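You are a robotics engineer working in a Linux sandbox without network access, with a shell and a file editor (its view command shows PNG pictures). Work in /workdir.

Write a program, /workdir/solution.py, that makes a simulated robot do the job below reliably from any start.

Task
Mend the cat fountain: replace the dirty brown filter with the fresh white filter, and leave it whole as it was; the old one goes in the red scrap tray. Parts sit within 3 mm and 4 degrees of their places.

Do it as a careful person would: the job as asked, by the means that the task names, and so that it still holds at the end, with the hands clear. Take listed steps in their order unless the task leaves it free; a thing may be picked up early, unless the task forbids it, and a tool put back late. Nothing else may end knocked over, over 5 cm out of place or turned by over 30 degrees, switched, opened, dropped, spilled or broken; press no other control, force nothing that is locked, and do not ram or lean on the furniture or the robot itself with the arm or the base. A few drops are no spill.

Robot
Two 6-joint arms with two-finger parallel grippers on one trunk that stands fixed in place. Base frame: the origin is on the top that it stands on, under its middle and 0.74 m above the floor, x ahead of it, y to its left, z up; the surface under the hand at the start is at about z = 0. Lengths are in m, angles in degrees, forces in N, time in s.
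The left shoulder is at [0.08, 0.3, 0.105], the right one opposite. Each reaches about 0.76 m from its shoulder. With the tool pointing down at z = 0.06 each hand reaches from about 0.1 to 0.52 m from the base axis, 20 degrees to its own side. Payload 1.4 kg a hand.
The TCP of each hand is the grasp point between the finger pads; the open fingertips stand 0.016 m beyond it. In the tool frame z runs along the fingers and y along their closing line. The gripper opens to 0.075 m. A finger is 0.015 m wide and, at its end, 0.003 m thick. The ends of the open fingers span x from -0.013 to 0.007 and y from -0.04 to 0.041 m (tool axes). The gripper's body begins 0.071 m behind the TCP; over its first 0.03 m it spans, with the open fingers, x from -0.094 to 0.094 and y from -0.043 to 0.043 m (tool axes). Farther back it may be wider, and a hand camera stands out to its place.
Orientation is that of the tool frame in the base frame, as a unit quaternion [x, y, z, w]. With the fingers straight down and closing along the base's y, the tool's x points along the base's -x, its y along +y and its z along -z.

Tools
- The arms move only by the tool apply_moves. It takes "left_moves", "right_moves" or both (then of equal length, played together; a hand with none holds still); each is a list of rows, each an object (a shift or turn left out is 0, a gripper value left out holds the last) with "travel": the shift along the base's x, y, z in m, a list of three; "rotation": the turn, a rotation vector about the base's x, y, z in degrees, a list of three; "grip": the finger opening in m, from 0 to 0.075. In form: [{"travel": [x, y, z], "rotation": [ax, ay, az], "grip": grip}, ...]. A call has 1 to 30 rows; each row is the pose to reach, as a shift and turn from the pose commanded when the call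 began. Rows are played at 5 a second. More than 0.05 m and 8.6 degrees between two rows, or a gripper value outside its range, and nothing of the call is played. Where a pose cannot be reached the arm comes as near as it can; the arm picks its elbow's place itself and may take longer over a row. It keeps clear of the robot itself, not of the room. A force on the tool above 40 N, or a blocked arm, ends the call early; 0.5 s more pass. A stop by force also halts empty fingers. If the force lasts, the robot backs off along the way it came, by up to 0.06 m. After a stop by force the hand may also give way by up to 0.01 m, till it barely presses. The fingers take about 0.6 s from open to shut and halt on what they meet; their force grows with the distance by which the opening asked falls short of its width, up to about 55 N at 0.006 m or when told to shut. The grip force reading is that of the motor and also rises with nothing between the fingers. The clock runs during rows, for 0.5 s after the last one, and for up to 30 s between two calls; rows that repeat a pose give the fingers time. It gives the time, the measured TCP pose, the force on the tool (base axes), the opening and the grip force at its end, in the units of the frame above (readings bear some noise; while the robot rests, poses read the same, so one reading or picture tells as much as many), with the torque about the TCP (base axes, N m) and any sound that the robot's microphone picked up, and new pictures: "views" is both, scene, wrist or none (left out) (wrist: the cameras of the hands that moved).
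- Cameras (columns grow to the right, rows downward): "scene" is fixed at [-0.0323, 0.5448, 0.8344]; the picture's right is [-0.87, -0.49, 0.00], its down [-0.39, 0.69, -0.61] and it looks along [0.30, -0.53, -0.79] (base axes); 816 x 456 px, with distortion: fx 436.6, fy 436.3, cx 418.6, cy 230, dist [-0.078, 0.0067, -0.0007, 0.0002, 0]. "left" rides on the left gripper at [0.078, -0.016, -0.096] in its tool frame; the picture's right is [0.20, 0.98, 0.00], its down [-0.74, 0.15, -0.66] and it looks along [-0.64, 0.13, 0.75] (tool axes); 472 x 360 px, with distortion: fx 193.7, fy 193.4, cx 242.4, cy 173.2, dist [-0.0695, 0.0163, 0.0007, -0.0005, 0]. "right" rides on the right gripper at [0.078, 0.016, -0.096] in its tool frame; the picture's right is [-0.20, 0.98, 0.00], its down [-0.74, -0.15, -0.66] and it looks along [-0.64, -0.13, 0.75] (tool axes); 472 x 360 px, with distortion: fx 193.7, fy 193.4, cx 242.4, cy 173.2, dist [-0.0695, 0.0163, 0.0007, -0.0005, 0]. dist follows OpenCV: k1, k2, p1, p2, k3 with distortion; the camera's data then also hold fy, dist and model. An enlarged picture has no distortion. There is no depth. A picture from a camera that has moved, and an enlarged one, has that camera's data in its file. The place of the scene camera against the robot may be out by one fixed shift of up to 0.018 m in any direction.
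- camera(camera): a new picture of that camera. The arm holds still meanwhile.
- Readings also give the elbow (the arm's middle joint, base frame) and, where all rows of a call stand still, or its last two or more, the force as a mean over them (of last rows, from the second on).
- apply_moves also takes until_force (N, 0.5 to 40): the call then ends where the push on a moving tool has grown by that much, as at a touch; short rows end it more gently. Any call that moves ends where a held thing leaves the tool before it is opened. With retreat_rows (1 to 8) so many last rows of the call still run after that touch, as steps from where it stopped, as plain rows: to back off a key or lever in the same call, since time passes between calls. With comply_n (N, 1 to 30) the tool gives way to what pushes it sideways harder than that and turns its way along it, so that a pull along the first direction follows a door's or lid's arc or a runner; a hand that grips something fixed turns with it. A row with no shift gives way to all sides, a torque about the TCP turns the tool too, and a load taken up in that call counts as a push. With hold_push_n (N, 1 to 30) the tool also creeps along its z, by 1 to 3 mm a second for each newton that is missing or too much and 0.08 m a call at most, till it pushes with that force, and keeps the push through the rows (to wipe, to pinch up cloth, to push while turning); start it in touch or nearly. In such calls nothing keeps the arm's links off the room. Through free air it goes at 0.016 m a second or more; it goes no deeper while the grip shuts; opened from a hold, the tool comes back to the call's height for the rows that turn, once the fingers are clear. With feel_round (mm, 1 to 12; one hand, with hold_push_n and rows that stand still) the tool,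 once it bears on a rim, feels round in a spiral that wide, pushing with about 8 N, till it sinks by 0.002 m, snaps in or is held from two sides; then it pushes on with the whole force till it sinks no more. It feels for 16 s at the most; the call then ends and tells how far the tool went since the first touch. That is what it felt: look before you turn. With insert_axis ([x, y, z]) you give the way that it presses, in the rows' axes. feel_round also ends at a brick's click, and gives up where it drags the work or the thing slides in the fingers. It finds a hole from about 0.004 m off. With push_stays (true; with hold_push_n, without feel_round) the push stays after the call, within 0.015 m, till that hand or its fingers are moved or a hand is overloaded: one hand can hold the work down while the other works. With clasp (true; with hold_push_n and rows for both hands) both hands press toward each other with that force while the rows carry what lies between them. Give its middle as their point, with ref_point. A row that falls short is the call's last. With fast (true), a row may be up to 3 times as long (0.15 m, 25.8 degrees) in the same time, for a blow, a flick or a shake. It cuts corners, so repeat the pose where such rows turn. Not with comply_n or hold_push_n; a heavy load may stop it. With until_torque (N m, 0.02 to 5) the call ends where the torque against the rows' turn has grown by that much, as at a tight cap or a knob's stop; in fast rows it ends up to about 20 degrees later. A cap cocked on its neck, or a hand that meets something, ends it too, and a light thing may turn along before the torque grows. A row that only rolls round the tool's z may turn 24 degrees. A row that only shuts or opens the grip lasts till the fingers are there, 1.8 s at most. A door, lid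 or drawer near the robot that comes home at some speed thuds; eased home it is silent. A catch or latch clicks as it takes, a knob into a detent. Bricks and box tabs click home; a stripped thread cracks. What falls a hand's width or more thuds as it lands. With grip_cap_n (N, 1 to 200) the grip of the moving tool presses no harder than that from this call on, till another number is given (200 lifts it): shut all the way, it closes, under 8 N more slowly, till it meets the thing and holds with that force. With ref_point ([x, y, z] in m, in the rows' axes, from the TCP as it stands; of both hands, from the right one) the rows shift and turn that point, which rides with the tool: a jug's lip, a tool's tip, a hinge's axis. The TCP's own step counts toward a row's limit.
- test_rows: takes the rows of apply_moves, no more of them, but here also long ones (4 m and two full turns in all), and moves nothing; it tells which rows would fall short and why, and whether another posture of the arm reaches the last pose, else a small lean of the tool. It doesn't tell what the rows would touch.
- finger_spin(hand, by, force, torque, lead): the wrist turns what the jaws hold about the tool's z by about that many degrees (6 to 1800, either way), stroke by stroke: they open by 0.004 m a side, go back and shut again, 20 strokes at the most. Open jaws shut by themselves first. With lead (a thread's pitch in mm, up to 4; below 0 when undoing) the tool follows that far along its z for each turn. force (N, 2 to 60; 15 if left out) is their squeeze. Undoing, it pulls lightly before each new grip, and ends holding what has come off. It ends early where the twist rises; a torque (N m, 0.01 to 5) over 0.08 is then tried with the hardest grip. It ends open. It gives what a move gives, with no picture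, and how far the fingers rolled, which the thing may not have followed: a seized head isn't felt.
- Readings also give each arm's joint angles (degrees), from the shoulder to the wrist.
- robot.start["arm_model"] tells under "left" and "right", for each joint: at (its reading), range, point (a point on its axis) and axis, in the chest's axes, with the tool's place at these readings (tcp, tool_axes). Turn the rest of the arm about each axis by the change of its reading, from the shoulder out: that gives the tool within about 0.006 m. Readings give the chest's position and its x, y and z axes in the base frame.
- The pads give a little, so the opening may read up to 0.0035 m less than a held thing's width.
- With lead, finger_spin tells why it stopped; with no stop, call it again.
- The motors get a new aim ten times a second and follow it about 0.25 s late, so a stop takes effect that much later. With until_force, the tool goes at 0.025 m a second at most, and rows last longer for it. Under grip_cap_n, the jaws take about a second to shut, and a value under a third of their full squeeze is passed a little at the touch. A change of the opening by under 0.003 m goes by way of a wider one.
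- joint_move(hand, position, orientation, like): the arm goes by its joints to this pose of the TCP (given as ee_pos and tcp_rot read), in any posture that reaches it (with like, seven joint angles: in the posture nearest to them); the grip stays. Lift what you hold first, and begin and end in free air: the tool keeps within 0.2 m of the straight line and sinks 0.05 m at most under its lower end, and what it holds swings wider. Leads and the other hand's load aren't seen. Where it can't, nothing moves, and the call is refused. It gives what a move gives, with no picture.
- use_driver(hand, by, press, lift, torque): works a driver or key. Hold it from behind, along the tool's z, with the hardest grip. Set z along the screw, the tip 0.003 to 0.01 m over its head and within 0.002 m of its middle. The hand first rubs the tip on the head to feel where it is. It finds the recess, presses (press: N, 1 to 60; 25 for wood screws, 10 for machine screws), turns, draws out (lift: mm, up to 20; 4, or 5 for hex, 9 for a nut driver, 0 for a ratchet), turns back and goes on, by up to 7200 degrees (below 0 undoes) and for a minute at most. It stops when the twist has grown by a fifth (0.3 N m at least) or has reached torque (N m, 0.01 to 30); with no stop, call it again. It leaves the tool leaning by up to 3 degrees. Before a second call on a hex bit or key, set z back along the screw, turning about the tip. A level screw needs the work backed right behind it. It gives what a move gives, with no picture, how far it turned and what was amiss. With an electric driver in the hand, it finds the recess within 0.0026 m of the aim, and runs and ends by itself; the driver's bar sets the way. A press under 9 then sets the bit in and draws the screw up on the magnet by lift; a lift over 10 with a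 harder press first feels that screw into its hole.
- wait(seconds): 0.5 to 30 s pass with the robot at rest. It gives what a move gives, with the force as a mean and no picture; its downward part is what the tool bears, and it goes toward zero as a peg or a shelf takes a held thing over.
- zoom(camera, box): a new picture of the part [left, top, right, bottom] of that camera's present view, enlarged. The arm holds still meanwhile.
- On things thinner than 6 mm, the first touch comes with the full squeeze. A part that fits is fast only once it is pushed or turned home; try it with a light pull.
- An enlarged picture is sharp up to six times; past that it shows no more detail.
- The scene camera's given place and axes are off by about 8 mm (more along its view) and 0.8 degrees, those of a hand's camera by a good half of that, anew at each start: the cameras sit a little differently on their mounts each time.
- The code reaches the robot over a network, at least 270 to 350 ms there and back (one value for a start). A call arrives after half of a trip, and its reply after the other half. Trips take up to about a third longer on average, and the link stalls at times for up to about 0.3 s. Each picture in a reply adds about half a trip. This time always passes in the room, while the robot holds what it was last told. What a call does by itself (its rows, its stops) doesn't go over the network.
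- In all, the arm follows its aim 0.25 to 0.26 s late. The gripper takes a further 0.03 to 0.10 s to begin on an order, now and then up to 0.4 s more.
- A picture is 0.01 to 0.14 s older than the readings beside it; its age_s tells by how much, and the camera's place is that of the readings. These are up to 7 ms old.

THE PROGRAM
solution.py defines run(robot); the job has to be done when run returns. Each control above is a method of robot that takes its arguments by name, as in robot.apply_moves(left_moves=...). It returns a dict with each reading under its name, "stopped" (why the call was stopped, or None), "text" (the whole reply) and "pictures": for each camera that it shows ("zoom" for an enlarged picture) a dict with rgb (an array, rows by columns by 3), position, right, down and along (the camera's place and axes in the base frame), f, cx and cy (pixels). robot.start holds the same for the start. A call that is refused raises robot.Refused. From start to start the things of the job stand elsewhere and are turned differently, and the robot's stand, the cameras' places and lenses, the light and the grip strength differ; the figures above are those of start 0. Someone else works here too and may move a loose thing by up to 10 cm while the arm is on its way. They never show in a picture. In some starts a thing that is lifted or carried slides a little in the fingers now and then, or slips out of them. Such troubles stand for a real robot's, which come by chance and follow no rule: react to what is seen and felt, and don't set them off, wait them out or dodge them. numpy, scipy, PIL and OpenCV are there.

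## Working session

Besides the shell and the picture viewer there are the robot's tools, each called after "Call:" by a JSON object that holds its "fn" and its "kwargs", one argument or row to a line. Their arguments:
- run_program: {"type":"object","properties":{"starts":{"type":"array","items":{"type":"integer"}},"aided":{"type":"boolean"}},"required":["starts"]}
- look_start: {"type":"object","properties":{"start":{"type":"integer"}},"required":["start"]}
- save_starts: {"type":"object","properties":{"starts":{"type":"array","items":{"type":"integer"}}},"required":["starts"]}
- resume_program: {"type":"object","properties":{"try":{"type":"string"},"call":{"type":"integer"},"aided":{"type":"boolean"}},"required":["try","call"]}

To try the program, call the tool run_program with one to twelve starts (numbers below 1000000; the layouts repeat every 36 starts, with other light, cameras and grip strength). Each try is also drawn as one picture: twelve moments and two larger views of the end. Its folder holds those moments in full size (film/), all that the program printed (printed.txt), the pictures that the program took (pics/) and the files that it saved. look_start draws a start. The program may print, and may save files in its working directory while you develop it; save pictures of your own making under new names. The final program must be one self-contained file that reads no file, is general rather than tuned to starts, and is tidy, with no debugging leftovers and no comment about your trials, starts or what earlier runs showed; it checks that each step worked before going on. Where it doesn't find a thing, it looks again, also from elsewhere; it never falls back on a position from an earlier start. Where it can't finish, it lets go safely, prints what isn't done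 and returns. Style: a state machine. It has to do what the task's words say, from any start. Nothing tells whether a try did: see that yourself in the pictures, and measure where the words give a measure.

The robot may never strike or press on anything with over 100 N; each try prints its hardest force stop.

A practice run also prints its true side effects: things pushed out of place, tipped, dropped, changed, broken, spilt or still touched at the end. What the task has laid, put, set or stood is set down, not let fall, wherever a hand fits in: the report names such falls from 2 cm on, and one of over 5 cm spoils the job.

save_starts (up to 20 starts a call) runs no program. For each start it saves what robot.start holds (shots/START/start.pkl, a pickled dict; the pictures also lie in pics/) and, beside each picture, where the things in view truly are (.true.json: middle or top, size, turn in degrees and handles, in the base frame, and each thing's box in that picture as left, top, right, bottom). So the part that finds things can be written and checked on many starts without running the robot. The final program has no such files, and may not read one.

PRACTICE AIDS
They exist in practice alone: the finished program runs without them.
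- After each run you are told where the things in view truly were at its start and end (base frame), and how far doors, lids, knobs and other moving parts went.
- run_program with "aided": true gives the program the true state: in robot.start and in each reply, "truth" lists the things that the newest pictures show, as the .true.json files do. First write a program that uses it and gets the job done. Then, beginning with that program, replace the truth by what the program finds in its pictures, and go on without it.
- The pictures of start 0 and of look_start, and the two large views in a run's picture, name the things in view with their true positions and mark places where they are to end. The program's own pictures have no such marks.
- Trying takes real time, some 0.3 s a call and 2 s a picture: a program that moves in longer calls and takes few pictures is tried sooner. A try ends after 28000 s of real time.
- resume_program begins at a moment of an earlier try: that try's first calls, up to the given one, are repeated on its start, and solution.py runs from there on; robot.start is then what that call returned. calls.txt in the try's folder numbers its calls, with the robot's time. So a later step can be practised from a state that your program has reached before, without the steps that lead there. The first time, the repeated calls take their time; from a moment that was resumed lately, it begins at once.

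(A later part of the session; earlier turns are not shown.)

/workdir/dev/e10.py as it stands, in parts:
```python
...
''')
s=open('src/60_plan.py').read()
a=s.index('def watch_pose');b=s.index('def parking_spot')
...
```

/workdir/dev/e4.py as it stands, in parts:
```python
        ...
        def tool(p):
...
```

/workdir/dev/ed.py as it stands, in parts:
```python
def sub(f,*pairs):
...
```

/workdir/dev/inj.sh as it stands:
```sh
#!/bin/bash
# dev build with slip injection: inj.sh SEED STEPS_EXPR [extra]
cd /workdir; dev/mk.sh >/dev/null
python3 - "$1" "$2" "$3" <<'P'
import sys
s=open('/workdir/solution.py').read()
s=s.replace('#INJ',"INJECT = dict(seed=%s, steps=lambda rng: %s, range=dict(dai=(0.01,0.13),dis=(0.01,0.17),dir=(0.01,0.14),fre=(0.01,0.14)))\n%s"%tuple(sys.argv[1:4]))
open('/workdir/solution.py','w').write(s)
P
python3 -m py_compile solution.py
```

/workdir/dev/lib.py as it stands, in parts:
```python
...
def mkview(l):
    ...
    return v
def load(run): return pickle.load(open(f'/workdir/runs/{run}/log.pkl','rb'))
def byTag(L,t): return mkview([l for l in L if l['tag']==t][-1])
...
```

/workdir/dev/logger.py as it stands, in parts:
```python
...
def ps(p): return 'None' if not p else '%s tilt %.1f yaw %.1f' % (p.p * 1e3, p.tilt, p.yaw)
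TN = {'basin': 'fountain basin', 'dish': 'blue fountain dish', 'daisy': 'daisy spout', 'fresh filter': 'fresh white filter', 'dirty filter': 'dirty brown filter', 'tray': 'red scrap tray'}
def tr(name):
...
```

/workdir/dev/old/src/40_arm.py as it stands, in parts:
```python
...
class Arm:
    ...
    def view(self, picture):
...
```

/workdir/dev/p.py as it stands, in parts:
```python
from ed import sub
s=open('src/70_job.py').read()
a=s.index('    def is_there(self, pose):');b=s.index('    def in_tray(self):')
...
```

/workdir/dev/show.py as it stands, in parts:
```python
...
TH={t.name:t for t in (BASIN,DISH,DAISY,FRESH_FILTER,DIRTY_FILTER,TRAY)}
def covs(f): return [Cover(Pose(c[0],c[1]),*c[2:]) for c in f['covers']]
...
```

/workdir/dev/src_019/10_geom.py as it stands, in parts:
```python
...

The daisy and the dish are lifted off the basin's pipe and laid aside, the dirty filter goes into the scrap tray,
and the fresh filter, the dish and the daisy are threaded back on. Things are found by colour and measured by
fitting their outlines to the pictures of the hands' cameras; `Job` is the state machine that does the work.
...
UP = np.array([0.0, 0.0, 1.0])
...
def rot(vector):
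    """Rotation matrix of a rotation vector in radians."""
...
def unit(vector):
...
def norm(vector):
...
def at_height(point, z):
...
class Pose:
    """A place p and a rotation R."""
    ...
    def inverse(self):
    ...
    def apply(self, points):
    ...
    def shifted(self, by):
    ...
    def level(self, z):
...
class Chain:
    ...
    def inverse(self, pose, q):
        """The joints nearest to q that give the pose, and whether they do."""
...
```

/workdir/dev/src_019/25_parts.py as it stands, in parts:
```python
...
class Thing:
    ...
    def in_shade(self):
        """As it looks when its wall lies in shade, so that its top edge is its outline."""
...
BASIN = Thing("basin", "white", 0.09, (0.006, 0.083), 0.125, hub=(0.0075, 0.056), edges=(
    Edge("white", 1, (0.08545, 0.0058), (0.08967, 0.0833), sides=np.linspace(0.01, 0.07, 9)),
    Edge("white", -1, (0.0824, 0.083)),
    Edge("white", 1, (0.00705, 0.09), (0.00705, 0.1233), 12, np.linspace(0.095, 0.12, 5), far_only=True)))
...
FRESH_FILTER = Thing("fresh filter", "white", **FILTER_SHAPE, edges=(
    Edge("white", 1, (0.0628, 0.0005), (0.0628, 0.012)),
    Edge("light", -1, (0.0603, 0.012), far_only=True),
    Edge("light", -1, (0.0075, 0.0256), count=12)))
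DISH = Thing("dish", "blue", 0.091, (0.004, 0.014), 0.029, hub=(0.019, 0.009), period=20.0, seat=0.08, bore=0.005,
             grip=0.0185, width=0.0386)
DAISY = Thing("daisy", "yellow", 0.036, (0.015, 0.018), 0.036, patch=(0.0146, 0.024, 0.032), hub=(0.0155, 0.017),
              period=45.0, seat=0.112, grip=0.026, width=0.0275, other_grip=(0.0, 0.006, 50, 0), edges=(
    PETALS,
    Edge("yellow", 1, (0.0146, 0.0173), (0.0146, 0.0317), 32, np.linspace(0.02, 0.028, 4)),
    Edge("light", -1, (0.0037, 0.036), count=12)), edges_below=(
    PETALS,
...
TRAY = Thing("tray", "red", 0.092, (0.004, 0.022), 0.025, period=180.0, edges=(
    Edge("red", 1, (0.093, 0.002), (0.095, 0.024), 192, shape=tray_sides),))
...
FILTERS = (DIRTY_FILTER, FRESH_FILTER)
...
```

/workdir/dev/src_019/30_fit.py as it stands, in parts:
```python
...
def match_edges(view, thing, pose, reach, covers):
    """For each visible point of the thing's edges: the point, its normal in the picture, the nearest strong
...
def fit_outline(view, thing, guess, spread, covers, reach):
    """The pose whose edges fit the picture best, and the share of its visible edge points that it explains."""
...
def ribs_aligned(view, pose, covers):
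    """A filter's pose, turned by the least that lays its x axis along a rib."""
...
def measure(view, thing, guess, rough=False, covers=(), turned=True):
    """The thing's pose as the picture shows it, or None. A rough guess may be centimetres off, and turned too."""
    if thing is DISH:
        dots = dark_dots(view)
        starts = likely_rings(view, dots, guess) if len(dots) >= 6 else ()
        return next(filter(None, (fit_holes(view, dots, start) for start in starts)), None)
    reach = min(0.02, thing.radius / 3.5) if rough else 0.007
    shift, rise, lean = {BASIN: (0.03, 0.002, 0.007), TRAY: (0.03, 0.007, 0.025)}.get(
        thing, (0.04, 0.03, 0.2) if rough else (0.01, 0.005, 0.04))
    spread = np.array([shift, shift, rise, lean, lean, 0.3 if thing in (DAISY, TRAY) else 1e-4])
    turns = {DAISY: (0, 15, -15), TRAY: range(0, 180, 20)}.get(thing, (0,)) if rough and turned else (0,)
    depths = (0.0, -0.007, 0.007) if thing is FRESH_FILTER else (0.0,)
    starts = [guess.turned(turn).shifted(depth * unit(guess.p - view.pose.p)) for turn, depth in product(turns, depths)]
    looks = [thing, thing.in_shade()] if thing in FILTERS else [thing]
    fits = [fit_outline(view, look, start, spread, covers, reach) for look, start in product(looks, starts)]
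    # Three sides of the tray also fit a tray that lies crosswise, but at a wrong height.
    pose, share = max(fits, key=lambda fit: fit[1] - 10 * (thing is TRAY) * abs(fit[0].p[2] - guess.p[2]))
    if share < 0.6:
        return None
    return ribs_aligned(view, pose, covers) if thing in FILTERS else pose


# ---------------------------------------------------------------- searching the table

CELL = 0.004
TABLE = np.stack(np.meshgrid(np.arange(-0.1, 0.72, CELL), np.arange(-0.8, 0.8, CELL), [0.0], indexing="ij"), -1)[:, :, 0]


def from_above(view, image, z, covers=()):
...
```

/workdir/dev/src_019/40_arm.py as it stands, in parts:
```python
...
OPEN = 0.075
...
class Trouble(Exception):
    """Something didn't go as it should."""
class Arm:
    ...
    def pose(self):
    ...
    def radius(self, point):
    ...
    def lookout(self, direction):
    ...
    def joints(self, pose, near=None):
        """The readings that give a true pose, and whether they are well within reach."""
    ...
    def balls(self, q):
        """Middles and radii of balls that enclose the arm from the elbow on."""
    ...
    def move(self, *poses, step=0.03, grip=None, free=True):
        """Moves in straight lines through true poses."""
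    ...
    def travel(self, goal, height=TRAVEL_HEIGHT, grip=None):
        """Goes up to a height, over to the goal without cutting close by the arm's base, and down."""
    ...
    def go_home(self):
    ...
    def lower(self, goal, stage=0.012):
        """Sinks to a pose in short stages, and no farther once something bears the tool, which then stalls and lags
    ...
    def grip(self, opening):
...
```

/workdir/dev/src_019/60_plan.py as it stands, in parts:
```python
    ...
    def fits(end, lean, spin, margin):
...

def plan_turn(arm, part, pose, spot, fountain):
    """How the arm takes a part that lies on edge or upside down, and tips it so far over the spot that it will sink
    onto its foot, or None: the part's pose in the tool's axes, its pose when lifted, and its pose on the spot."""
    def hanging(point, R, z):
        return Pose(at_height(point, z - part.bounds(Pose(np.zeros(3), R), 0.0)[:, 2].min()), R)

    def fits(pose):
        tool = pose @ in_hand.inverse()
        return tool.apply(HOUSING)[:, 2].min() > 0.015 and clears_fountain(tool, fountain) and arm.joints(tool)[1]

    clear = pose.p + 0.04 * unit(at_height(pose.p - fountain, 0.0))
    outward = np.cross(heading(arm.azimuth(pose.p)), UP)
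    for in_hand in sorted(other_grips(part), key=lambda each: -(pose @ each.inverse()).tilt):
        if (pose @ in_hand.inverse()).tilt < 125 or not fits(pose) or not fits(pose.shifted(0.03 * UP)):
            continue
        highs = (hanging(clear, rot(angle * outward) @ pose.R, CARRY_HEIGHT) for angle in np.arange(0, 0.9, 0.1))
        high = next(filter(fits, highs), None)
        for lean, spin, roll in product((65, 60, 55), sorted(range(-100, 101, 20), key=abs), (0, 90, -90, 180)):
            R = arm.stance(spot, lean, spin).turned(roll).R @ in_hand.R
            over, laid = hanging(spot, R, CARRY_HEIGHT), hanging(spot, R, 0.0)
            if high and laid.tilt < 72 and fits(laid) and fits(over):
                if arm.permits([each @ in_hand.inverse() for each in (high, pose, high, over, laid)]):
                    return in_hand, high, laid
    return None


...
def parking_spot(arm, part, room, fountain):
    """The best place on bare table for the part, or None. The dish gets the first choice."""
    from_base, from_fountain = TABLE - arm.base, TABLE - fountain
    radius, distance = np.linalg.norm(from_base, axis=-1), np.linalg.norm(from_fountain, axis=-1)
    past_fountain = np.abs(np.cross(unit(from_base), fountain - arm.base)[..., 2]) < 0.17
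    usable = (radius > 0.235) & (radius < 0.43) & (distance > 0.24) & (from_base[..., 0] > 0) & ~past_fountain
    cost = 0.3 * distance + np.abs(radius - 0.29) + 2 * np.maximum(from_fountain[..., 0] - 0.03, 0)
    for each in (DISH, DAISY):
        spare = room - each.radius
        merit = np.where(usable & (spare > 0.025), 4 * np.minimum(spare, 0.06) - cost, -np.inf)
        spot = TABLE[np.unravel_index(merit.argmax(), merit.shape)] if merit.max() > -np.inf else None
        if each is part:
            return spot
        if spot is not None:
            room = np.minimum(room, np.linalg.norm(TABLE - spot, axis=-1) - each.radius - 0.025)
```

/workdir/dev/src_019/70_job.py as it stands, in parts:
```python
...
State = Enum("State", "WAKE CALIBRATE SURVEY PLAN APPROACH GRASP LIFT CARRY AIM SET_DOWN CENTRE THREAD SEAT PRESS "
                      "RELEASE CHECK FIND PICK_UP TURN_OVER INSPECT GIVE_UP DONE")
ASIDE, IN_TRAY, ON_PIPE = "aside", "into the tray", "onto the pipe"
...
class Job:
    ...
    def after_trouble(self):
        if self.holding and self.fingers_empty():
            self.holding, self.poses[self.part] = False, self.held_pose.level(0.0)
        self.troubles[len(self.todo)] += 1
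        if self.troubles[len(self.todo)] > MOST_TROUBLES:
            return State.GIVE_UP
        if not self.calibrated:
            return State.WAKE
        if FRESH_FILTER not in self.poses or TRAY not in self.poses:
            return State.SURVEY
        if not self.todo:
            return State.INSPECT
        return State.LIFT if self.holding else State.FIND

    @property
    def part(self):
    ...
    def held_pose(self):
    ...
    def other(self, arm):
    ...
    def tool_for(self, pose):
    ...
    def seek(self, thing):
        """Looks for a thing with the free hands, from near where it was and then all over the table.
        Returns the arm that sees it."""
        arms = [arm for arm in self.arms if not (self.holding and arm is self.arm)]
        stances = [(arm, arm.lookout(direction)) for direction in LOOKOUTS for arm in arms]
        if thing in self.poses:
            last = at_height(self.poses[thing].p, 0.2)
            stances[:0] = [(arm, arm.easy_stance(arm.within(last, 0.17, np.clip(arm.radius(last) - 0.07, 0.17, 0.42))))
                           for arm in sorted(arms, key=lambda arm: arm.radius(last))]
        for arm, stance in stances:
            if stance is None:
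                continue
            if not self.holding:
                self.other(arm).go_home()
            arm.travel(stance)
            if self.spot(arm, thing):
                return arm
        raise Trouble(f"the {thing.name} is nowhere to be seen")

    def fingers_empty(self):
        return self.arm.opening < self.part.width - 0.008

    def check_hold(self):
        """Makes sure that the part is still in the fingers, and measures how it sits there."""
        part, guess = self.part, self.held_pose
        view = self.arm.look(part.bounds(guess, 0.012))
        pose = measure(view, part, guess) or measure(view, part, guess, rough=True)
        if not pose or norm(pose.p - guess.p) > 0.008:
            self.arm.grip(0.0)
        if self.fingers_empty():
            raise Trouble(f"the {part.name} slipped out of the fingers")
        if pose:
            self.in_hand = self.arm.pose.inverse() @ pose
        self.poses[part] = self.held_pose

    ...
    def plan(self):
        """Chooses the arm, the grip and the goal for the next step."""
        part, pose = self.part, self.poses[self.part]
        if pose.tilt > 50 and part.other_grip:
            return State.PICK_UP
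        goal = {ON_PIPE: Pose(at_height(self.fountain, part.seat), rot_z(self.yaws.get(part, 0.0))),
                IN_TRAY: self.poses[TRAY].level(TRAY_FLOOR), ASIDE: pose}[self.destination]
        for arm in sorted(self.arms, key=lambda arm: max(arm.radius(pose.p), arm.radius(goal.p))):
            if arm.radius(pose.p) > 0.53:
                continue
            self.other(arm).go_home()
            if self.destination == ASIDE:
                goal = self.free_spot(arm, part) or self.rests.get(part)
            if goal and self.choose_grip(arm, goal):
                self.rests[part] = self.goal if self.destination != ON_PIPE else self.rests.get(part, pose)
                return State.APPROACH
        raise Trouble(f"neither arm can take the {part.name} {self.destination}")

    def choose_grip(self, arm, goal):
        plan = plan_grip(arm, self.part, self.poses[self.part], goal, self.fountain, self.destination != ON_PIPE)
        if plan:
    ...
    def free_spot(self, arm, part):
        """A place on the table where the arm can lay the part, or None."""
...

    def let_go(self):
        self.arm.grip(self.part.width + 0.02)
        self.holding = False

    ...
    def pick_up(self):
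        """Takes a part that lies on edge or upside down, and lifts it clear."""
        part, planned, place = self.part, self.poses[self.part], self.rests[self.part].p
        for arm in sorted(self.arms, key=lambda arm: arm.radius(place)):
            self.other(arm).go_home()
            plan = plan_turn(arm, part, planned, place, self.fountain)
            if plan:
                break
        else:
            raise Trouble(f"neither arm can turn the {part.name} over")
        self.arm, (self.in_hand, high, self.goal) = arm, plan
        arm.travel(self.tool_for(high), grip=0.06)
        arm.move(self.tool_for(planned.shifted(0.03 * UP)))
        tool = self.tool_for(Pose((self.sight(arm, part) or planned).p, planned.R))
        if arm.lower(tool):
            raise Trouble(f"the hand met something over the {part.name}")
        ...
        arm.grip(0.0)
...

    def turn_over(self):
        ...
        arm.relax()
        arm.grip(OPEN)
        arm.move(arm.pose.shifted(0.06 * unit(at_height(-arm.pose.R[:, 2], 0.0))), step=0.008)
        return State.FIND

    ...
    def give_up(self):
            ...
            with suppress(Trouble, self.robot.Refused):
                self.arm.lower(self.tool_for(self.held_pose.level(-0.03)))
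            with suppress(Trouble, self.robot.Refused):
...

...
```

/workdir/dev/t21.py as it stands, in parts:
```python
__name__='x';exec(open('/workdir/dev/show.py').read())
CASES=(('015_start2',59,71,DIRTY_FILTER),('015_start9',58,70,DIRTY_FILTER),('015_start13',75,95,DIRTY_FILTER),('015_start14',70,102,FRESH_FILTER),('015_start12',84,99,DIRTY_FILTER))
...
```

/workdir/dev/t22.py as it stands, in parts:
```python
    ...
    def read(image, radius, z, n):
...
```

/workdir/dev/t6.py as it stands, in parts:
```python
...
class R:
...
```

```bash
cd /workdir/dev; python3 show.py 018_start12 86,102,103,115 && cp a.jpg b.jpg; python3 show.py 018_start13 58,60,61,66; python3 -c "
import cv2,numpy as np
a=cv2.imread('a.jpg');b=cv2.imread('b.jpg');cv2.imwrite('c.jpg',cv2.resize(np.hstack([b,a]),None,fx=.55,fy=.55,interpolation=cv2.INTER_AREA))"; cd ..; grep -n "true" runs/018_start12/log.txt | grep basin | cut -c1-170 | sed -n '1,3p;$p'; grep "basin" runs/018_start12/log.txt | tail -3
```

```text
  TROUBLE Trouble('the left hand finds no room to watch the basin')
  TROUBLE Trouble('the left hand finds no room to watch the basin')
```

View /workdir/dev/c.jpg

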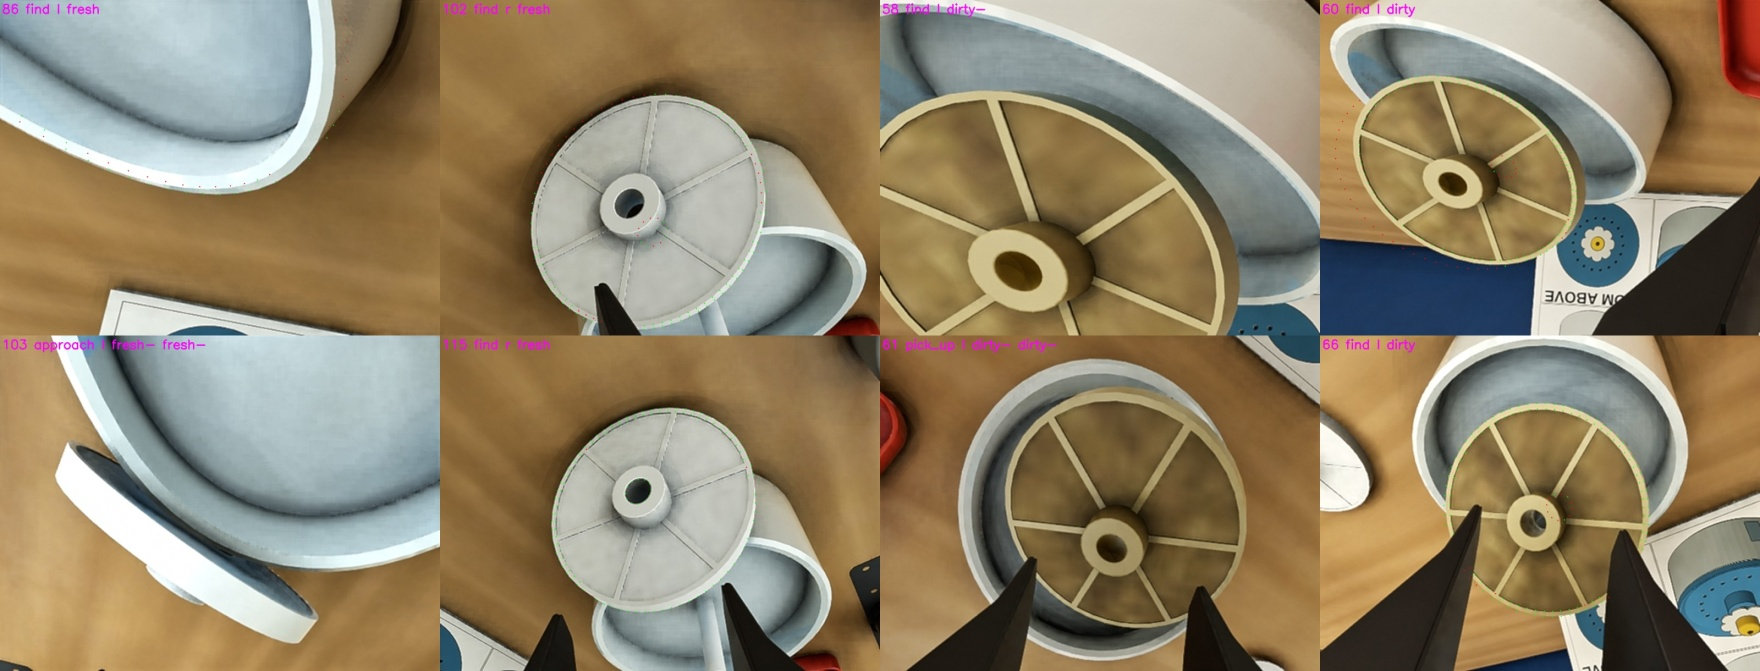

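```bash
cd /workdir/dev; cat > t29.py <<'P'
__name__='x';exec(open('/workdir/dev/show.py').read())
TN={'fresh filter':'fresh white filter','dirty filter':'dirty brown filter'}
def mirrored(view,pose):
    sight=unit(view.pose.p-pose.p)
    return Pose(pose.p,rot(np.pi*sight)@pose.R)
def bore(view,thing,pose):
    m,n,px,g=match_edges(view,replace(thing,edges=thing.edges[-1:]),pose,0.001,())
    return g.sum()
for run in sorted(glob.glob('/workdir/runs/01[578]_*')):
    run=os.path.basename(run)
    if not os.path.exists(f'/workdir/runs/{run}/log.pkl'): continue
    for i,l in enumerate(load(run)):
        for f in l['fits']:
            if f['name'] not in TN or not f['rough'] or 'find' not in l['tag']: continue
            t=l['truth'].get(TN[f['name']])
            if not t or (t['tilt']<12 and not (f['pose'] and Pose(*f['pose']).tilt>12)): continue
            v=mkview(l);th=TH[f['name']];g=Pose(*f['guess'])
            spread=np.array([.04,.04,.03,.2,.2,1e-4]);looks=[th,th.in_shade()]
            depths = (0.0, -0.007, 0.007) if th is FRESH_FILTER else (0.0,)
            a=max((fit_outline(v,k,g.shifted(d*unit(g.p-v.pose.p)),spread,covs(f),0.018) for k in looks for d in depths),key=lambda x:x[1])
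            b=max((fit_outline(v,k,mirrored(v,a[0]),spread,covs(f),0.018) for k in looks),key=lambda x:x[1])
            if max(a[1],b[1])<0.5: continue
            d=lambda p: norm(p.apply(0.013*UP)-np.array(t['centre']))*1e3
            print(run[1:],i,f['name'][:5],'true %3d'%t['tilt'],' | '.join('tilt %3.0f share %.2f bore %2d off %3.0f'%(x[0].tilt,x[1],bore(v,th,x[0]),d(x[0])) for x in (a,b)),flush=True)
P
python3 t29.py
```

```text
15_start12 86 dirty true  77 tilt  22 share 0.47 bore  0 off  77 | tilt  67 share 0.82 bore  0 off  33
15_start12 91 dirty true  77 tilt  13 share 0.58 bore  1 off  17 | tilt  77 share 1.00 bore 12 off  13
15_start14 84 fresh true  70 tilt  26 share 0.55 bore  0 off  50 | tilt  72 share 0.81 bore  5 off  34
18_start12 72 fresh true  69 tilt  15 share 0.57 bore  0 off 737 | tilt 163 share 0.27 bore  6 off 717
18_start12 73 fresh true  69 tilt  73 share 0.32 bore  0 off 169 | tilt   0 share 0.57 bore  1 off 174
18_start12 85 fresh true  69 tilt  22 share 0.48 bore  9 off 118 | tilt  71 share 0.55 bore  0 off 127
18_start12 86 fresh true  69 tilt  12 share 0.60 bore  0 off 150 | tilt  72 share 0.56 bore  0 off 160
18_start12 87 fresh true  69 tilt   8 share 0.57 bore  0 off 162 | tilt  77 share 0.60 bore  0 off 178
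18_start12 97 fresh true  69 tilt  73 share 0.36 bore  0 off 176 | tilt   0 share 0.61 bore  0 off 173
18_start12 98 fresh true  69 tilt  65 share 0.27 bore  0 off 171 | tilt   0 share 0.61 bore  1 off 174
18_start12 102 fresh true  69 tilt  30 share 0.77 bore  7 off  14 | tilt  69 share 0.97 bore 12 off   8
18_start12 109 fresh true  69 tilt  15 share 0.52 bore  2 off  24 | tilt  69 share 0.97 bore 12 off   9
18_start12 111 fresh true  69 tilt  16 share 0.58 bore  2 off  21 | tilt  69 share 0.97 bore 12 off   8
18_start12 115 fresh true  69 tilt  69 share 0.98 bore 12 off   8 | tilt  16 share 0.56 bore  0 off  21
18_start13 60 dirty true  38 tilt  98 share 0.61 bore  2 off  18 | tilt  38 share 0.97 bore 12 off   8
18_start13 66 dirty true  38 tilt  57 share 0.60 bore  7 off  13 | tilt  38 share 0.93 bore 12 off   9
18_start13 68 dirty true  37 tilt  68 share 0.42 bore  0 off  18 | tilt  37 share 0.97 bore 12 off   9
18_start13 76 dirty true  37 tilt  12 share 0.28 bore  1 off  33 | tilt  65 share 0.51 bore  5 off  21
18_start13 90 dirty true  37 tilt  35 share 0.64 bore  1 off  17 | tilt 107 share 0.39 bore  2 off  34
18_start21 71 dirty true  78 tilt  39 share 0.58 bore  4 off  11 | tilt  78 share 0.89 bore 12 off   8
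18_start21 72 dirty true  78 tilt  78 share 0.94 bore 12 off   8 | tilt  37 share 0.63 bore  2 off  11
18_start21 78 dirty true  16 tilt  16 share 0.87 bore 12 off  10 | tilt 125 share 0.42 bore  0 off  20
18_start24 70 dirty true  39 tilt  39 share 0.84 bore 12 off   7 | tilt  66 share 0.44 bore  2 off  16
```

```bash
cd /workdir/dev; cat > t30.py <<'P'
__name__='x';exec(open('/workdir/dev/show.py').read())
from collections import defaultdict
from multiprocessing import Pool
def one(run):
    out=[]
    for i,l in enumerate(load(run)):
        for f in l['fits']:
            if 'filter' not in f['name'] or f['pose'] is None: continue
            v=mkview(l);th=TH[f['name']];p=Pose(*f['pose'])
            g=match_edges(v,replace(th,edges=th.edges[-1:]),p,0.001,())[3]
            out.append((f['name'][:5],l['tag'].split()[1],f['rough'],int(g.sum()),run,i))
    return out
runs=[os.path.basename(r) for r in sorted(glob.glob('/workdir/runs/019_*')+glob.glob('/workdir/runs/020_*')+glob.glob('/workdir/runs/016_*'))]
D=defaultdict(list)
for o in map(one,runs):
    for x in o: D[x[:3]].append(x[3:])
for k in sorted(D): print(k,len(D[k]),np.percentile([x[0] for x in D[k]],[0,5,25,50]),[x for x in D[k] if x[0]<10][:2] if k[2] else '')
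P
python3 t30.py; nproc
```

```text
('dirty', 'aim', False) 37 [12. 12. 12. 12.] 
('dirty', 'approach', False) 36 [7. 7. 7. 7.] 
('dirty', 'carry', False) 37 [12. 12. 12. 12.] 
('dirty', 'centre', False) 32 [12. 12. 12. 12.] 
('dirty', 'check', False) 72 [12. 12. 12. 12.] 
('dirty', 'grasp', False) 115 [3. 4. 5. 6.] 
('dirty', 'inspect', False) 36 [12. 12. 12. 12.] 
('dirty', 'lift', False) 37 [12. 12. 12. 12.] 
('dirty', 'set_down', False) 90 [12. 12. 12. 12.] 
('fresh', 'aim', False) 36 [12. 12. 12. 12.] 
('fresh', 'approach', False) 37 [12. 12. 12. 12.] 
('fresh', 'carry', False) 36 [12. 12. 12. 12.] 
('fresh', 'check', False) 36 [6. 7. 7. 7.] 
('fresh', 'find', True) 1 [12. 12. 12. 12.] []
('fresh', 'grasp', False) 115 [12. 12. 12. 12.] 
('fresh', 'lift', False) 36 [12. 12. 12. 12.] 
('fresh', 'seat', False) 36 [0. 0. 0. 1.] 
('fresh', 'survey', True) 36 [ 1.   9.5 12.  12. ] [(2, '016_start100', 20), (1, '019_start130', 24)]
('fresh', 'thread', False) 230 [0. 0. 0. 1.] 
2
```

```bash
cd /workdir/dev; python3 - <<'P'
__name__='x';exec(open('/workdir/dev/show.py').read())
last=None
for i,l in enumerate(load('018_start12')):
    t=l['truth'].get('fountain basin')
    if t and (t['centre'],t['yaw'])!=last: last=(t['centre'],t['yaw']);print(i,l['tag'],last)
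P
grep -n "" ../runs/018_start12/calls.txt | sed -n '376,398p' | cut -c1-120; python3 t26.py 0 | tail -22
```

```text
0 0 wake ([0.2, 0.092, 0.063], -119.0)
117 117 find ([0.195, 0.118, 0.063], -132.0)
376:376 670.4 s test_rows
377:377 673.7 s apply_moves
378:378 674.0 s zoom
379:379 681.6 s apply_moves
380:380 683.3 s apply_moves
381:381 685.3 s apply_moves
382:382 687.2 s apply_moves
383:383 688.9 s apply_moves
384:384 690.7 s apply_moves
385:385 692.6 s apply_moves
386:386 694.2 s apply_moves
387:387 696.2 s apply_moves
388:388 697.8 s apply_moves
389:389 699.5 s apply_moves
390:390 701.2 s apply_moves
391:391 702.8 s apply_moves
392:392 704.5 s apply_moves
393:393 706.5 s apply_moves
394:394 707.8 s apply_moves
395:395 709.9 s apply_moves
396:396 714.1 s apply_movesTraceback (most recent call last):
  File "/workdir/dev/t26.py", line 19, in <module>
    out.append('%s %3d r %.2f %.2f %s %.0fs'%(part.name[:5],th,*[a.radius(pose.p) for a in arms],['%d/%d'%(180-(pose@x[0].inverse()).tilt,x[1][2].tilt) if x else '-' for x in r],time.time()-t))
                                                                                                                                          ~~~~^^^
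TypeError: 'Pose' object is not subscriptable
```

```bash
cd /workdir/dev; cat ed.py; python3 - <<'P'
from ed import sub
sub('src/30_fit.py','''    pose, share = max(fits, key=lambda fit: fit[1] - 10 * (thing is TRAY) * abs(fit[0].p[2] - guess.p[2]))
    if share < 0.6:
        return None
    return ribs_aligned(view, pose, covers) if thing in FILTERS else pose
''','''    pose, share = max(fits, key=lambda fit: fit[1] - 10 * (thing is TRAY) * abs(fit[0].p[2] - guess.p[2]))
    if thing not in FILTERS:
        return pose if share >= 0.6 else None
    # A disc that is tilted the other way about the line of sight has the same outline, but not the same bore.
    twin = Pose(pose.p, rot(np.pi * unit(view.pose.p - pose.p)) @ pose.R)
    twins = [fit_outline(view, look, twin, spread, covers, reach) for look in looks if rough and 0.4 < share < 0.9]
    for fit, share in sorted([(pose, share), *twins], key=lambda fit: -fit[1]):
        bore = match_edges(view, replace(thing, edges=thing.edges[-1:]), fit, 0.001, ())[3]
        if share >= 0.6 and (bore.sum() >= 10 or fit is pose and fit.tilt < 10):
            return ribs_aligned(view, fit, covers)
    return None
''')
P
sed -i 's/x\[1\]\[2\].tilt/x[2].tilt/' t26.py; python3 t26.py 0 | tail -36 | cut -c1-150
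```

```text
def sub(f,*pairs):
    p='/workdir/dev/'+(f if '/' in f or f=='logger.py' else 'src/'+f);s=open(p).read()
    for a,b in zip(pairs[::2],pairs[1::2]):
        assert s.count(a)==1,(s.count(a),a)
        s=s.replace(a,b)
    open(p,'w').write(s)
0 fresh  64 r 0.43 0.33 ['-', '50/30'] 6s | dirty  86 r 0.33 0.39 ['-', '15/30'] 0s | daisy 147 r 0.26 0.84 ['16/65', '-'] 1s
1 fresh  80 r 0.43 0.29 ['17/30', '-'] 0s | dirty  65 r 0.32 0.47 ['38/30', '24/30'] 0s | daisy 180 r 0.73 0.21 ['-', '50/65'] 2s
2 fresh  89 r 0.44 0.32 ['-', '15/30'] 0s | dirty  79 r 0.27 0.43 ['18/30', '10/30'] 0s | daisy 180 r 0.21 0.64 ['50/65', '-'] 5s
3 fresh  67 r 0.46 0.36 ['22/30', '36/30'] 1s | dirty  66 r 0.31 0.50 ['37/30', '-'] 3s | daisy 180 r 0.54 0.23 ['-', '50/65'] 5s
4 fresh  63 r 0.46 0.28 ['26/30', '39/35'] 0s | dirty  60 r 0.29 0.43 ['-', '29/30'] 0s | daisy 147 r 0.24 0.57 ['33/65', '-'] 2s
5 fresh  65 r 0.51 0.25 ['-', '38/30'] 8s | dirty  67 r 0.40 0.31 ['-', '-'] 2s | daisy 180 r 0.89 0.38 ['-', '50/65'] 3s
6 fresh  76 r 0.49 0.24 ['13/30', '19/30'] 0s | dirty  81 r 0.33 0.38 ['17/30', '8/30'] 0s | daisy 147 r 0.30 0.78 ['25/65', '-'] 1s
7 fresh  80 r 0.46 0.24 ['-', '17/30'] 3s | dirty  85 r 0.34 0.41 ['15/30', '4/30'] 0s | daisy 147 r 0.82 0.23 ['-', '-'] 2s
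8 fresh  63 r 0.59 0.17 ['-', '50/30'] 4s | dirty  73 r 0.40 0.28 ['-', '16/30'] 1s | daisy 147 r 0.21 0.70 ['16/65', '-'] 1s
9 fresh  81 r 0.48 0.24 ['17/30', '17/30'] 0s | dirty  84 r 0.42 0.33 ['30/30', '30/30'] 0s | daisy 180 r 0.78 0.21 ['-', '50/65'] 3s
10 fresh  86 r 0.43 0.31 ['15/30', '-'] 0s | dirty  75 r 0.31 0.48 ['33/35', '20/30'] 0s | daisy 180 r 0.27 0.65 ['50/65', '-'] 7s
11 fresh  67 r 0.47 0.36 ['22/30', '26/30'] 0s | dirty  60 r 0.28 0.45 ['-', '29/30'] 0s | daisy 147 r 0.68 0.21 ['-', '41/65'] 2s
12 fresh  67 r 0.25 0.41 ['26/30', '-'] 1s | dirty  79 r 0.21 0.51 ['10/30', '-'] 0s | daisy 180 r 0.28 0.63 ['50/65', '-'] 2s
13 fresh  82 r 0.48 0.36 ['16/30', '16/30'] 0s | dirty  85 r 0.32 0.45 ['15/30', '15/30'] 0s | daisy 180 r 0.62 0.31 ['-', '50/65'] 7s
14 fresh  78 r 0.44 0.31 ['-', '18/30'] 5s | dirty  85 r 0.30 0.44 ['15/30', '-'] 0s | daisy 147 r 0.21 0.61 ['-', '-'] 3s
15 fresh  75 r 0.48 0.27 ['14/30', '20/30'] 0s | dirty  58 r 0.32 0.43 ['-', '31/30'] 0s | daisy 180 r 0.82 0.24 ['-', '49/65'] 2s
16 fresh  61 r 0.53 0.30 ['31/30', '40/30'] 0s | dirty  76 r 0.37 0.43 ['32/30', '13/30'] 0s | daisy 147 r 0.22 0.58 ['-', '-'] 2s
18 fresh  58 r 0.48 0.38 ['-', '34/30'] 4s | dirty  86 r 0.31 0.46 ['15/30', '30/30'] 0s | daisy 180 r 0.29 0.51 ['50/65', '-'] 2s
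19 fresh  72 r 0.45 0.30 ['17/30', '-'] 1s | dirty  79 r 0.32 0.47 ['18/30', '10/30'] 0s | daisy 180 r 0.67 0.32 ['-', '50/65'] 1s
20 fresh  89 r 0.54 0.29 ['-', '15/30'] 1s | dirty  71 r 0.37 0.40 ['-', '18/30'] 0s | daisy 180 r 0.22 0.54 ['50/65', '-'] 9s
21 fresh  66 r 0.44 0.31 ['-', '27/30'] 5s | dirty  69 r 0.26 0.46 ['-', '20/30'] 1s | daisy 147 r 0.85 0.28 ['-', '-'] 1s
22 fresh  67 r 0.36 0.31 ['22/30', '-'] 0s | dirty  69 r 0.29 0.42 ['35/30', '-'] 6s | daisy 180 r 0.33 0.73 ['50/65', '-'] 1s
23 fresh  84 r 0.41 0.33 ['5/30', '15/30'] 0s | dirty  72 r 0.24 0.45 ['-', '17/30'] 0s | daisy 147 r 0.79 0.21 ['-', '-'] 1s
24 fresh  58 r 0.42 0.33 ['31/30', '53/30'] 0s | dirty  69 r 0.24 0.48 ['-', '20/30'] 1s | daisy 180 r 0.21 0.79 ['50/65', '-'] 2s
25 fresh  75 r 0.39 0.31 ['14/30', '-'] 1s | dirty  83 r 0.31 0.40 ['16/30', '6/30'] 0s | daisy 180 r 0.61 0.25 ['-', '50/65'] 4s
26 fresh  75 r 0.33 0.40 ['14/30', '46/30'] 0s | dirty  61 r 0.26 0.51 ['-', '28/30'] 0s | daisy 180 r 0.21 0.61 ['50/65', '-'] 1s
27 fresh  61 r 0.49 0.26 ['-', '-'] 3s | dirty  88 r 0.34 0.41 ['15/30', '15/30'] 0s | daisy 180 r 0.70 0.23 ['-', '50/65'] 2s
28 fresh  74 r 0.31 0.40 ['47/30', '-'] 1s | dirty  77 r 0.23 0.49 ['19/30', '-'] 3s | daisy 147 r 0.21 0.67 ['-', '-'] 1s
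29 fresh  60 r 0.49 0.41 ['29/30', '32/30'] 0s | dirty  65 r 0.33 0.49 ['37/30', '24/30'] 0s | daisy 180 r 0.73 0.27 ['-', '50/65'] 1s
30 fresh  57 r 0.34 0.39 ['43/30', '-'] 1s | dirty  89 r 0.33 0.41 ['30/35', '-'] 0s | daisy 147 r 0.27 0.72 ['16/65', '-'] 0s
31 fresh  57 r 0.30 0.49 ['35/30', '-'] 0s | dirty  56 r 0.37 0.71 ['33/30', '-'] 0s | daisy 147 r 0.78 0.21 ['-', '16/65'] 1s
32 fresh  78 r 0.27 0.49 ['-', '-'] 1s | dirty  86 r 0.25 0.62 ['15/30', '-'] 1s | daisy 180 r 0.33 0.70 ['50/65', '-'] 1s
33 fresh  87 r 0.35 0.33 ['-', '-'] 1s | dirty  89 r 0.28 0.43 ['0/35', '30/30'] 0s | daisy 147 r 0.81 0.26 ['-', '33/65'] 1s
34 fresh  89 r 0.50 0.33 ['-', '15/30'] 1s | dirty  77 r 0.34 0.42 ['-', '19/30'] 0s | daisy 147 r 0.21 0.57 ['17/65', '-'] 0s
35 fresh  78 r 0.43 0.28 ['11/30', '-'] 1s | dirty  69 r 0.26 0.44 ['-', '20/30'] 0s | daisy 147 r 0.73 0.21 ['-', '16/65'] 1s
Counter({('dirty filter', True): 34, ('fresh filter', True): 32, ('daisy', True): 29, ('daisy', False): 6, ('fresh filter', False): 3, ('dirty filter'
```

```bash
cd /workdir/dev; python3 - <<'P'
from ed import sub
sub('60_plan.py','''    clear = pose.p + 0.04 * unit(at_height(pose.p - fountain, 0.0))
''','''    def wrist_clear(pose):
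        middles, radii = arm.balls(arm.joints(backed_off(pose @ in_hand.inverse()))[0])
        return (np.maximum(np.hypot(*(middles - fountain)[:, :2].T) - BASIN.radius, middles[:, 2] - 0.1) > radii).all()

    clear = pose.p + 0.04 * unit(at_height(pose.p - fountain, 0.0))
''',
'''if high and laid.tilt < 72 and fits(laid) and fits(over):''','''if high and laid.tilt < 72 and fits(laid) and fits(over) and wrist_clear(laid):''',
'''def plan_turn(''','''def backed_off(tool):
    return tool.shifted(-0.06 * unit(at_height(tool.R[:, 2], 0.0)))


def plan_turn(''')
sub('70_job.py','''        if self.holding and self.fingers_empty():''','''        if self.holding and self.fingers_empty():''',
'''        return State.LIFT if self.holding else State.FIND
''','''        if not self.holding:
            return State.FIND
        return State.TURN_OVER if self.goal.tilt > 5 else State.LIFT
''',
'''        return self.arm.opening < self.part.width - 0.008
''','''        return self.arm.opening < self.holding - 0.008
''')
P
grep -n "holding" src/70_job.py
```

```text
26:        self.arm, self.holding = self.arms[0], False
39:        if self.holding and self.fingers_empty():
40:            self.holding, self.poses[self.part] = False, self.held_pose.level(0.0)
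50:        if not self.holding:
87:        return self.part.covers(self.held_pose) if self.holding else []
141:        arms = [arm for arm in self.arms if not (self.holding and arm is self.arm)]
150:            if not self.holding:
158:        return self.arm.opening < self.holding - 0.008
293:        self.in_hand, self.holding = arm.pose.inverse() @ self.poses[part], True
448:        self.holding = False
541:        if self.holding:
```

```bash
cd /workdir/dev; python3 - <<'P'
from ed import sub
sub('60_plan.py','for each in (DISH, DAISY):','for each in (DISH, part):')
sub('70_job.py','self.holding - 0.008','self.width - 0.008',
'''        self.arm, self.holding = self.arms[0], False
''','''        self.arm, self.holding, self.width = self.arms[0], False, 0.0
''',
'''    def fingers_empty(self):''','''    def take_hold(self, least, most):
        """Shuts the fingers, and tells by their opening that they have the part."""
        self.arm.grip(0.0)
        if not least < self.arm.opening < most:
            raise Trouble(f"the fingers missed the {self.part.name}")
        self.holding, self.width = True, self.arm.opening
        self.in_hand = self.arm.pose.inverse() @ self.poses[self.part]
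        self.stack = [each for each in self.stack if each is not self.part]

    def fingers_empty(self):''',
'''        arm.grip(0.0)
        if abs(arm.opening - part.width) > 0.005:
            raise Trouble(f"the fingers missed the {part.name}")
        self.in_hand, self.holding = arm.pose.inverse() @ self.poses[part], True
        self.stack = [each for each in self.stack if each is not part]
''','''        self.take_hold(part.width - 0.005, part.width + 0.005)
''',
'''        part, planned, place = self.part, self.poses[self.part], self.rests[self.part].p
        for arm in sorted(self.arms, key=lambda arm: arm.radius(place)):
            self.other(arm).go_home()
            plan = plan_turn(arm, part, planned, place, self.fountain)
            if plan:
''','''        part, planned, rest = self.part, self.poses[self.part], self.rests[self.part]
        for elsewhere, arm in product((False, True), sorted(self.arms, key=lambda arm: arm.radius(rest.p))):
            self.other(arm).travel(self.other(arm).lookout(80))
            spot = self.free_spot(arm, part) if elsewhere else rest
            plan = spot and plan_turn(arm, part, planned, spot.p, self.fountain)
            if plan:
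''',
'''        tool = self.tool_for(Pose((self.sight(arm, part) or planned).p, planned.R))
''','''        self.poses[part] = Pose((self.sight(arm, part) or planned).p, planned.R)
        tool = self.tool_for(self.poses[part])
''',
'''        arm.grip(0.0)
        if not 0.006 < arm.opening < 0.028:
            raise Trouble(f"the fingers missed the {part.name}")
''','''        self.take_hold(0.009, 0.028)
''',
'''        arm.grip(OPEN)
        arm.move(arm.pose.shifted(0.06 * unit(at_height(-arm.pose.R[:, 2], 0.0))), step=0.008)
''','''        self.let_go(OPEN)
        arm.move(backed_off(arm.pose), step=0.008)
        arm.go_home()
''',
'''    def let_go(self):
        self.arm.grip(self.part.width + 0.02)
''','''    def let_go(self, opening=None):
        self.arm.grip(opening or self.part.width + 0.02)
''',
'''self.arm.lower(self.tool_for(self.held_pose.level(-0.03)))''','''self.arm.lower(self.arm.pose.shifted(-(self.held_pose.p[2] + 0.03) * UP))''')
P
sed -n '/def pick_up/,/# ---- states: ending/p' src/70_job.py; python3 t26.py 0 | tail -36 | cut -c1-100 | awk '/fresh.*\[.-., .-.\].*dirty|dirty.*\[.-., .-.\] .s . d|Counter/'
```

```text
    def pick_up(self):
        """Takes a part that lies on edge or upside down, and lifts it clear."""
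        part, planned, rest = self.part, self.poses[self.part], self.rests[self.part]
        for elsewhere, arm in product((False, True), sorted(self.arms, key=lambda arm: arm.radius(rest.p))):
            self.other(arm).travel(self.other(arm).lookout(80))
            spot = self.free_spot(arm, part) if elsewhere else rest
            plan = spot and plan_turn(arm, part, planned, spot.p, self.fountain)
            if plan:
                break
        else:
            raise Trouble(f"neither arm can turn the {part.name} over")
        self.arm, (self.in_hand, high, self.goal) = arm, plan
        arm.travel(self.tool_for(high), grip=0.06)
        arm.move(self.tool_for(planned.shifted(0.03 * UP)))
        self.poses[part] = Pose((self.sight(arm, part) or planned).p, planned.R)
        tool = self.tool_for(self.poses[part])
        if arm.lower(tool):
            raise Trouble(f"the hand met something over the {part.name}")
        arm.settle(tool, 0.002)
        self.take_hold(0.009, 0.028)
        arm.move(tool.shifted(0.03 * UP), self.tool_for(high), step=0.015)
        return State.TURN_OVER

    def turn_over(self):
        """Stands that part's lower edge on the table, tipped far over, and lets it sink onto its foot."""
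        arm, goal = self.arm, self.goal
        arm.play(list(np.linspace(arm.q, arm.joints(self.tool_for(goal.shifted(CARRY_HEIGHT * UP)))[0], 20)[1:]))
        arm.move(self.tool_for(goal.shifted(0.03 * UP)), step=0.015)
        self.poses[self.part] = goal.level(0.0)
        arm.lower(self.tool_for(goal.shifted(-0.03 * UP)), 0.006)
        arm.relax()
        self.let_go(OPEN)
        arm.move(backed_off(arm.pose), step=0.008)
        arm.go_home()
        return State.FIND

    # ---- states: ending
4 fresh  63 r 0.46 0.28 ['-', '39/35'] 5s | dirty  60 r 0.29 0.43 ['-', '-'] 5s | daisy 147 r 0.24 0
5 fresh  65 r 0.51 0.25 ['-', '38/35'] 6s | dirty  67 r 0.40 0.31 ['-', '-'] 1s | daisy 180 r 0.89 0
11 fresh  67 r 0.47 0.36 ['-', '26/30'] 6s | dirty  60 r 0.28 0.45 ['-', '-'] 2s | daisy 147 r 0.68 
21 fresh  66 r 0.44 0.31 ['-', '27/30'] 4s | dirty  69 r 0.26 0.46 ['-', '-'] 6s | daisy 147 r 0.85 
23 fresh  84 r 0.41 0.33 ['15/30', '15/30'] 1s | dirty  72 r 0.24 0.45 ['-', '-'] 3s | daisy 147 r 0
24 fresh  58 r 0.42 0.33 ['-', '53/30'] 3s | dirty  69 r 0.24 0.48 ['-', '-'] 5s | daisy 180 r 0.21 
25 fresh  75 r 0.39 0.31 ['-', '-'] 3s | dirty  83 r 0.31 0.40 ['16/30', '-'] 2s | daisy 180 r 0.61 
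26 fresh  75 r 0.33 0.40 ['14/30', '46/30'] 1s | dirty  61 r 0.26 0.51 ['-', '-'] 6s | daisy 180 r 0
27 fresh  61 r 0.49 0.26 ['-', '-'] 3s | dirty  88 r 0.34 0.41 ['15/30', '15/30'] 0s | daisy 180 r 0
32 fresh  78 r 0.27 0.49 ['-', '-'] 1s | dirty  86 r 0.25 0.62 ['15/30', '-'] 0s | daisy 180 r 0.33 
33 fresh  87 r 0.35 0.33 ['-', '-'] 1s | dirty  89 r 0.28 0.43 ['0/35', '-'] 1s | daisy 147 r 0.81 0
Counter({('fresh filter', True): 31, ('daisy', True): 29, ('dirty filter', True): 28, ('dirty filter
```

```bash
cd /workdir/dev; python3 - <<'P'
from ed import sub
sub('70_job.py','''                return State.APPROACH
        raise Trouble(f"neither arm can take''','''                return State.APPROACH
        if self.destination == IN_TRAY and self.stack == [BASIN]:
            self.todo.insert(0, (part, ON_PIPE))    # one arm hands it over to the other by way of the pipe
            return State.PLAN
        raise Trouble(f"neither arm can take''')
P
./inj.sh 5 "[6]" "INJECT['stop']=1; MOST_TROUBLES=4; INJECT['range'].update(dai=(0.095,0.2))"; cat inj_report.py
```

```text
import sys,glob,re,os
for r in sorted(glob.glob('/workdir/runs/%s*'%sys.argv[1])):
    T=open(r+'/log.txt').read().split('\n');out=[]
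    for i,l in enumerate(T):
        if 'INJECT' in l or ('left the tool' in l and 'TROUBLE' in l):
            j=next((k for k in range(i,len(T)) if T[k].startswith('FIND')),None)
            if j is None: out.append(l.strip()+' (no find)');continue
            e=next(k for k in range(j+1,len(T)) if T[k][:1].isupper())
            m=[x for x in T[j:e] if '[true' in x]
            f=[x for x in m if 'None' not in x]
            out.append('%s -> %s %s %s'%(l.strip()[7:] if 'INJECT' in l else 'REAL',m and m[-1][m[-1].index('[true'):],m and m[0].split()[0]+'-'+m[-1].split()[0],'found '+re.search(r': (\[.*?) d=',f[-1]).group(1) if f else 'NOT FOUND'))
    p=open(r+'/printed.txt').read().strip().split('\n')
    print(os.path.basename(r),'|',p[-1][:60]);[print('    ',o) for o in out]
```

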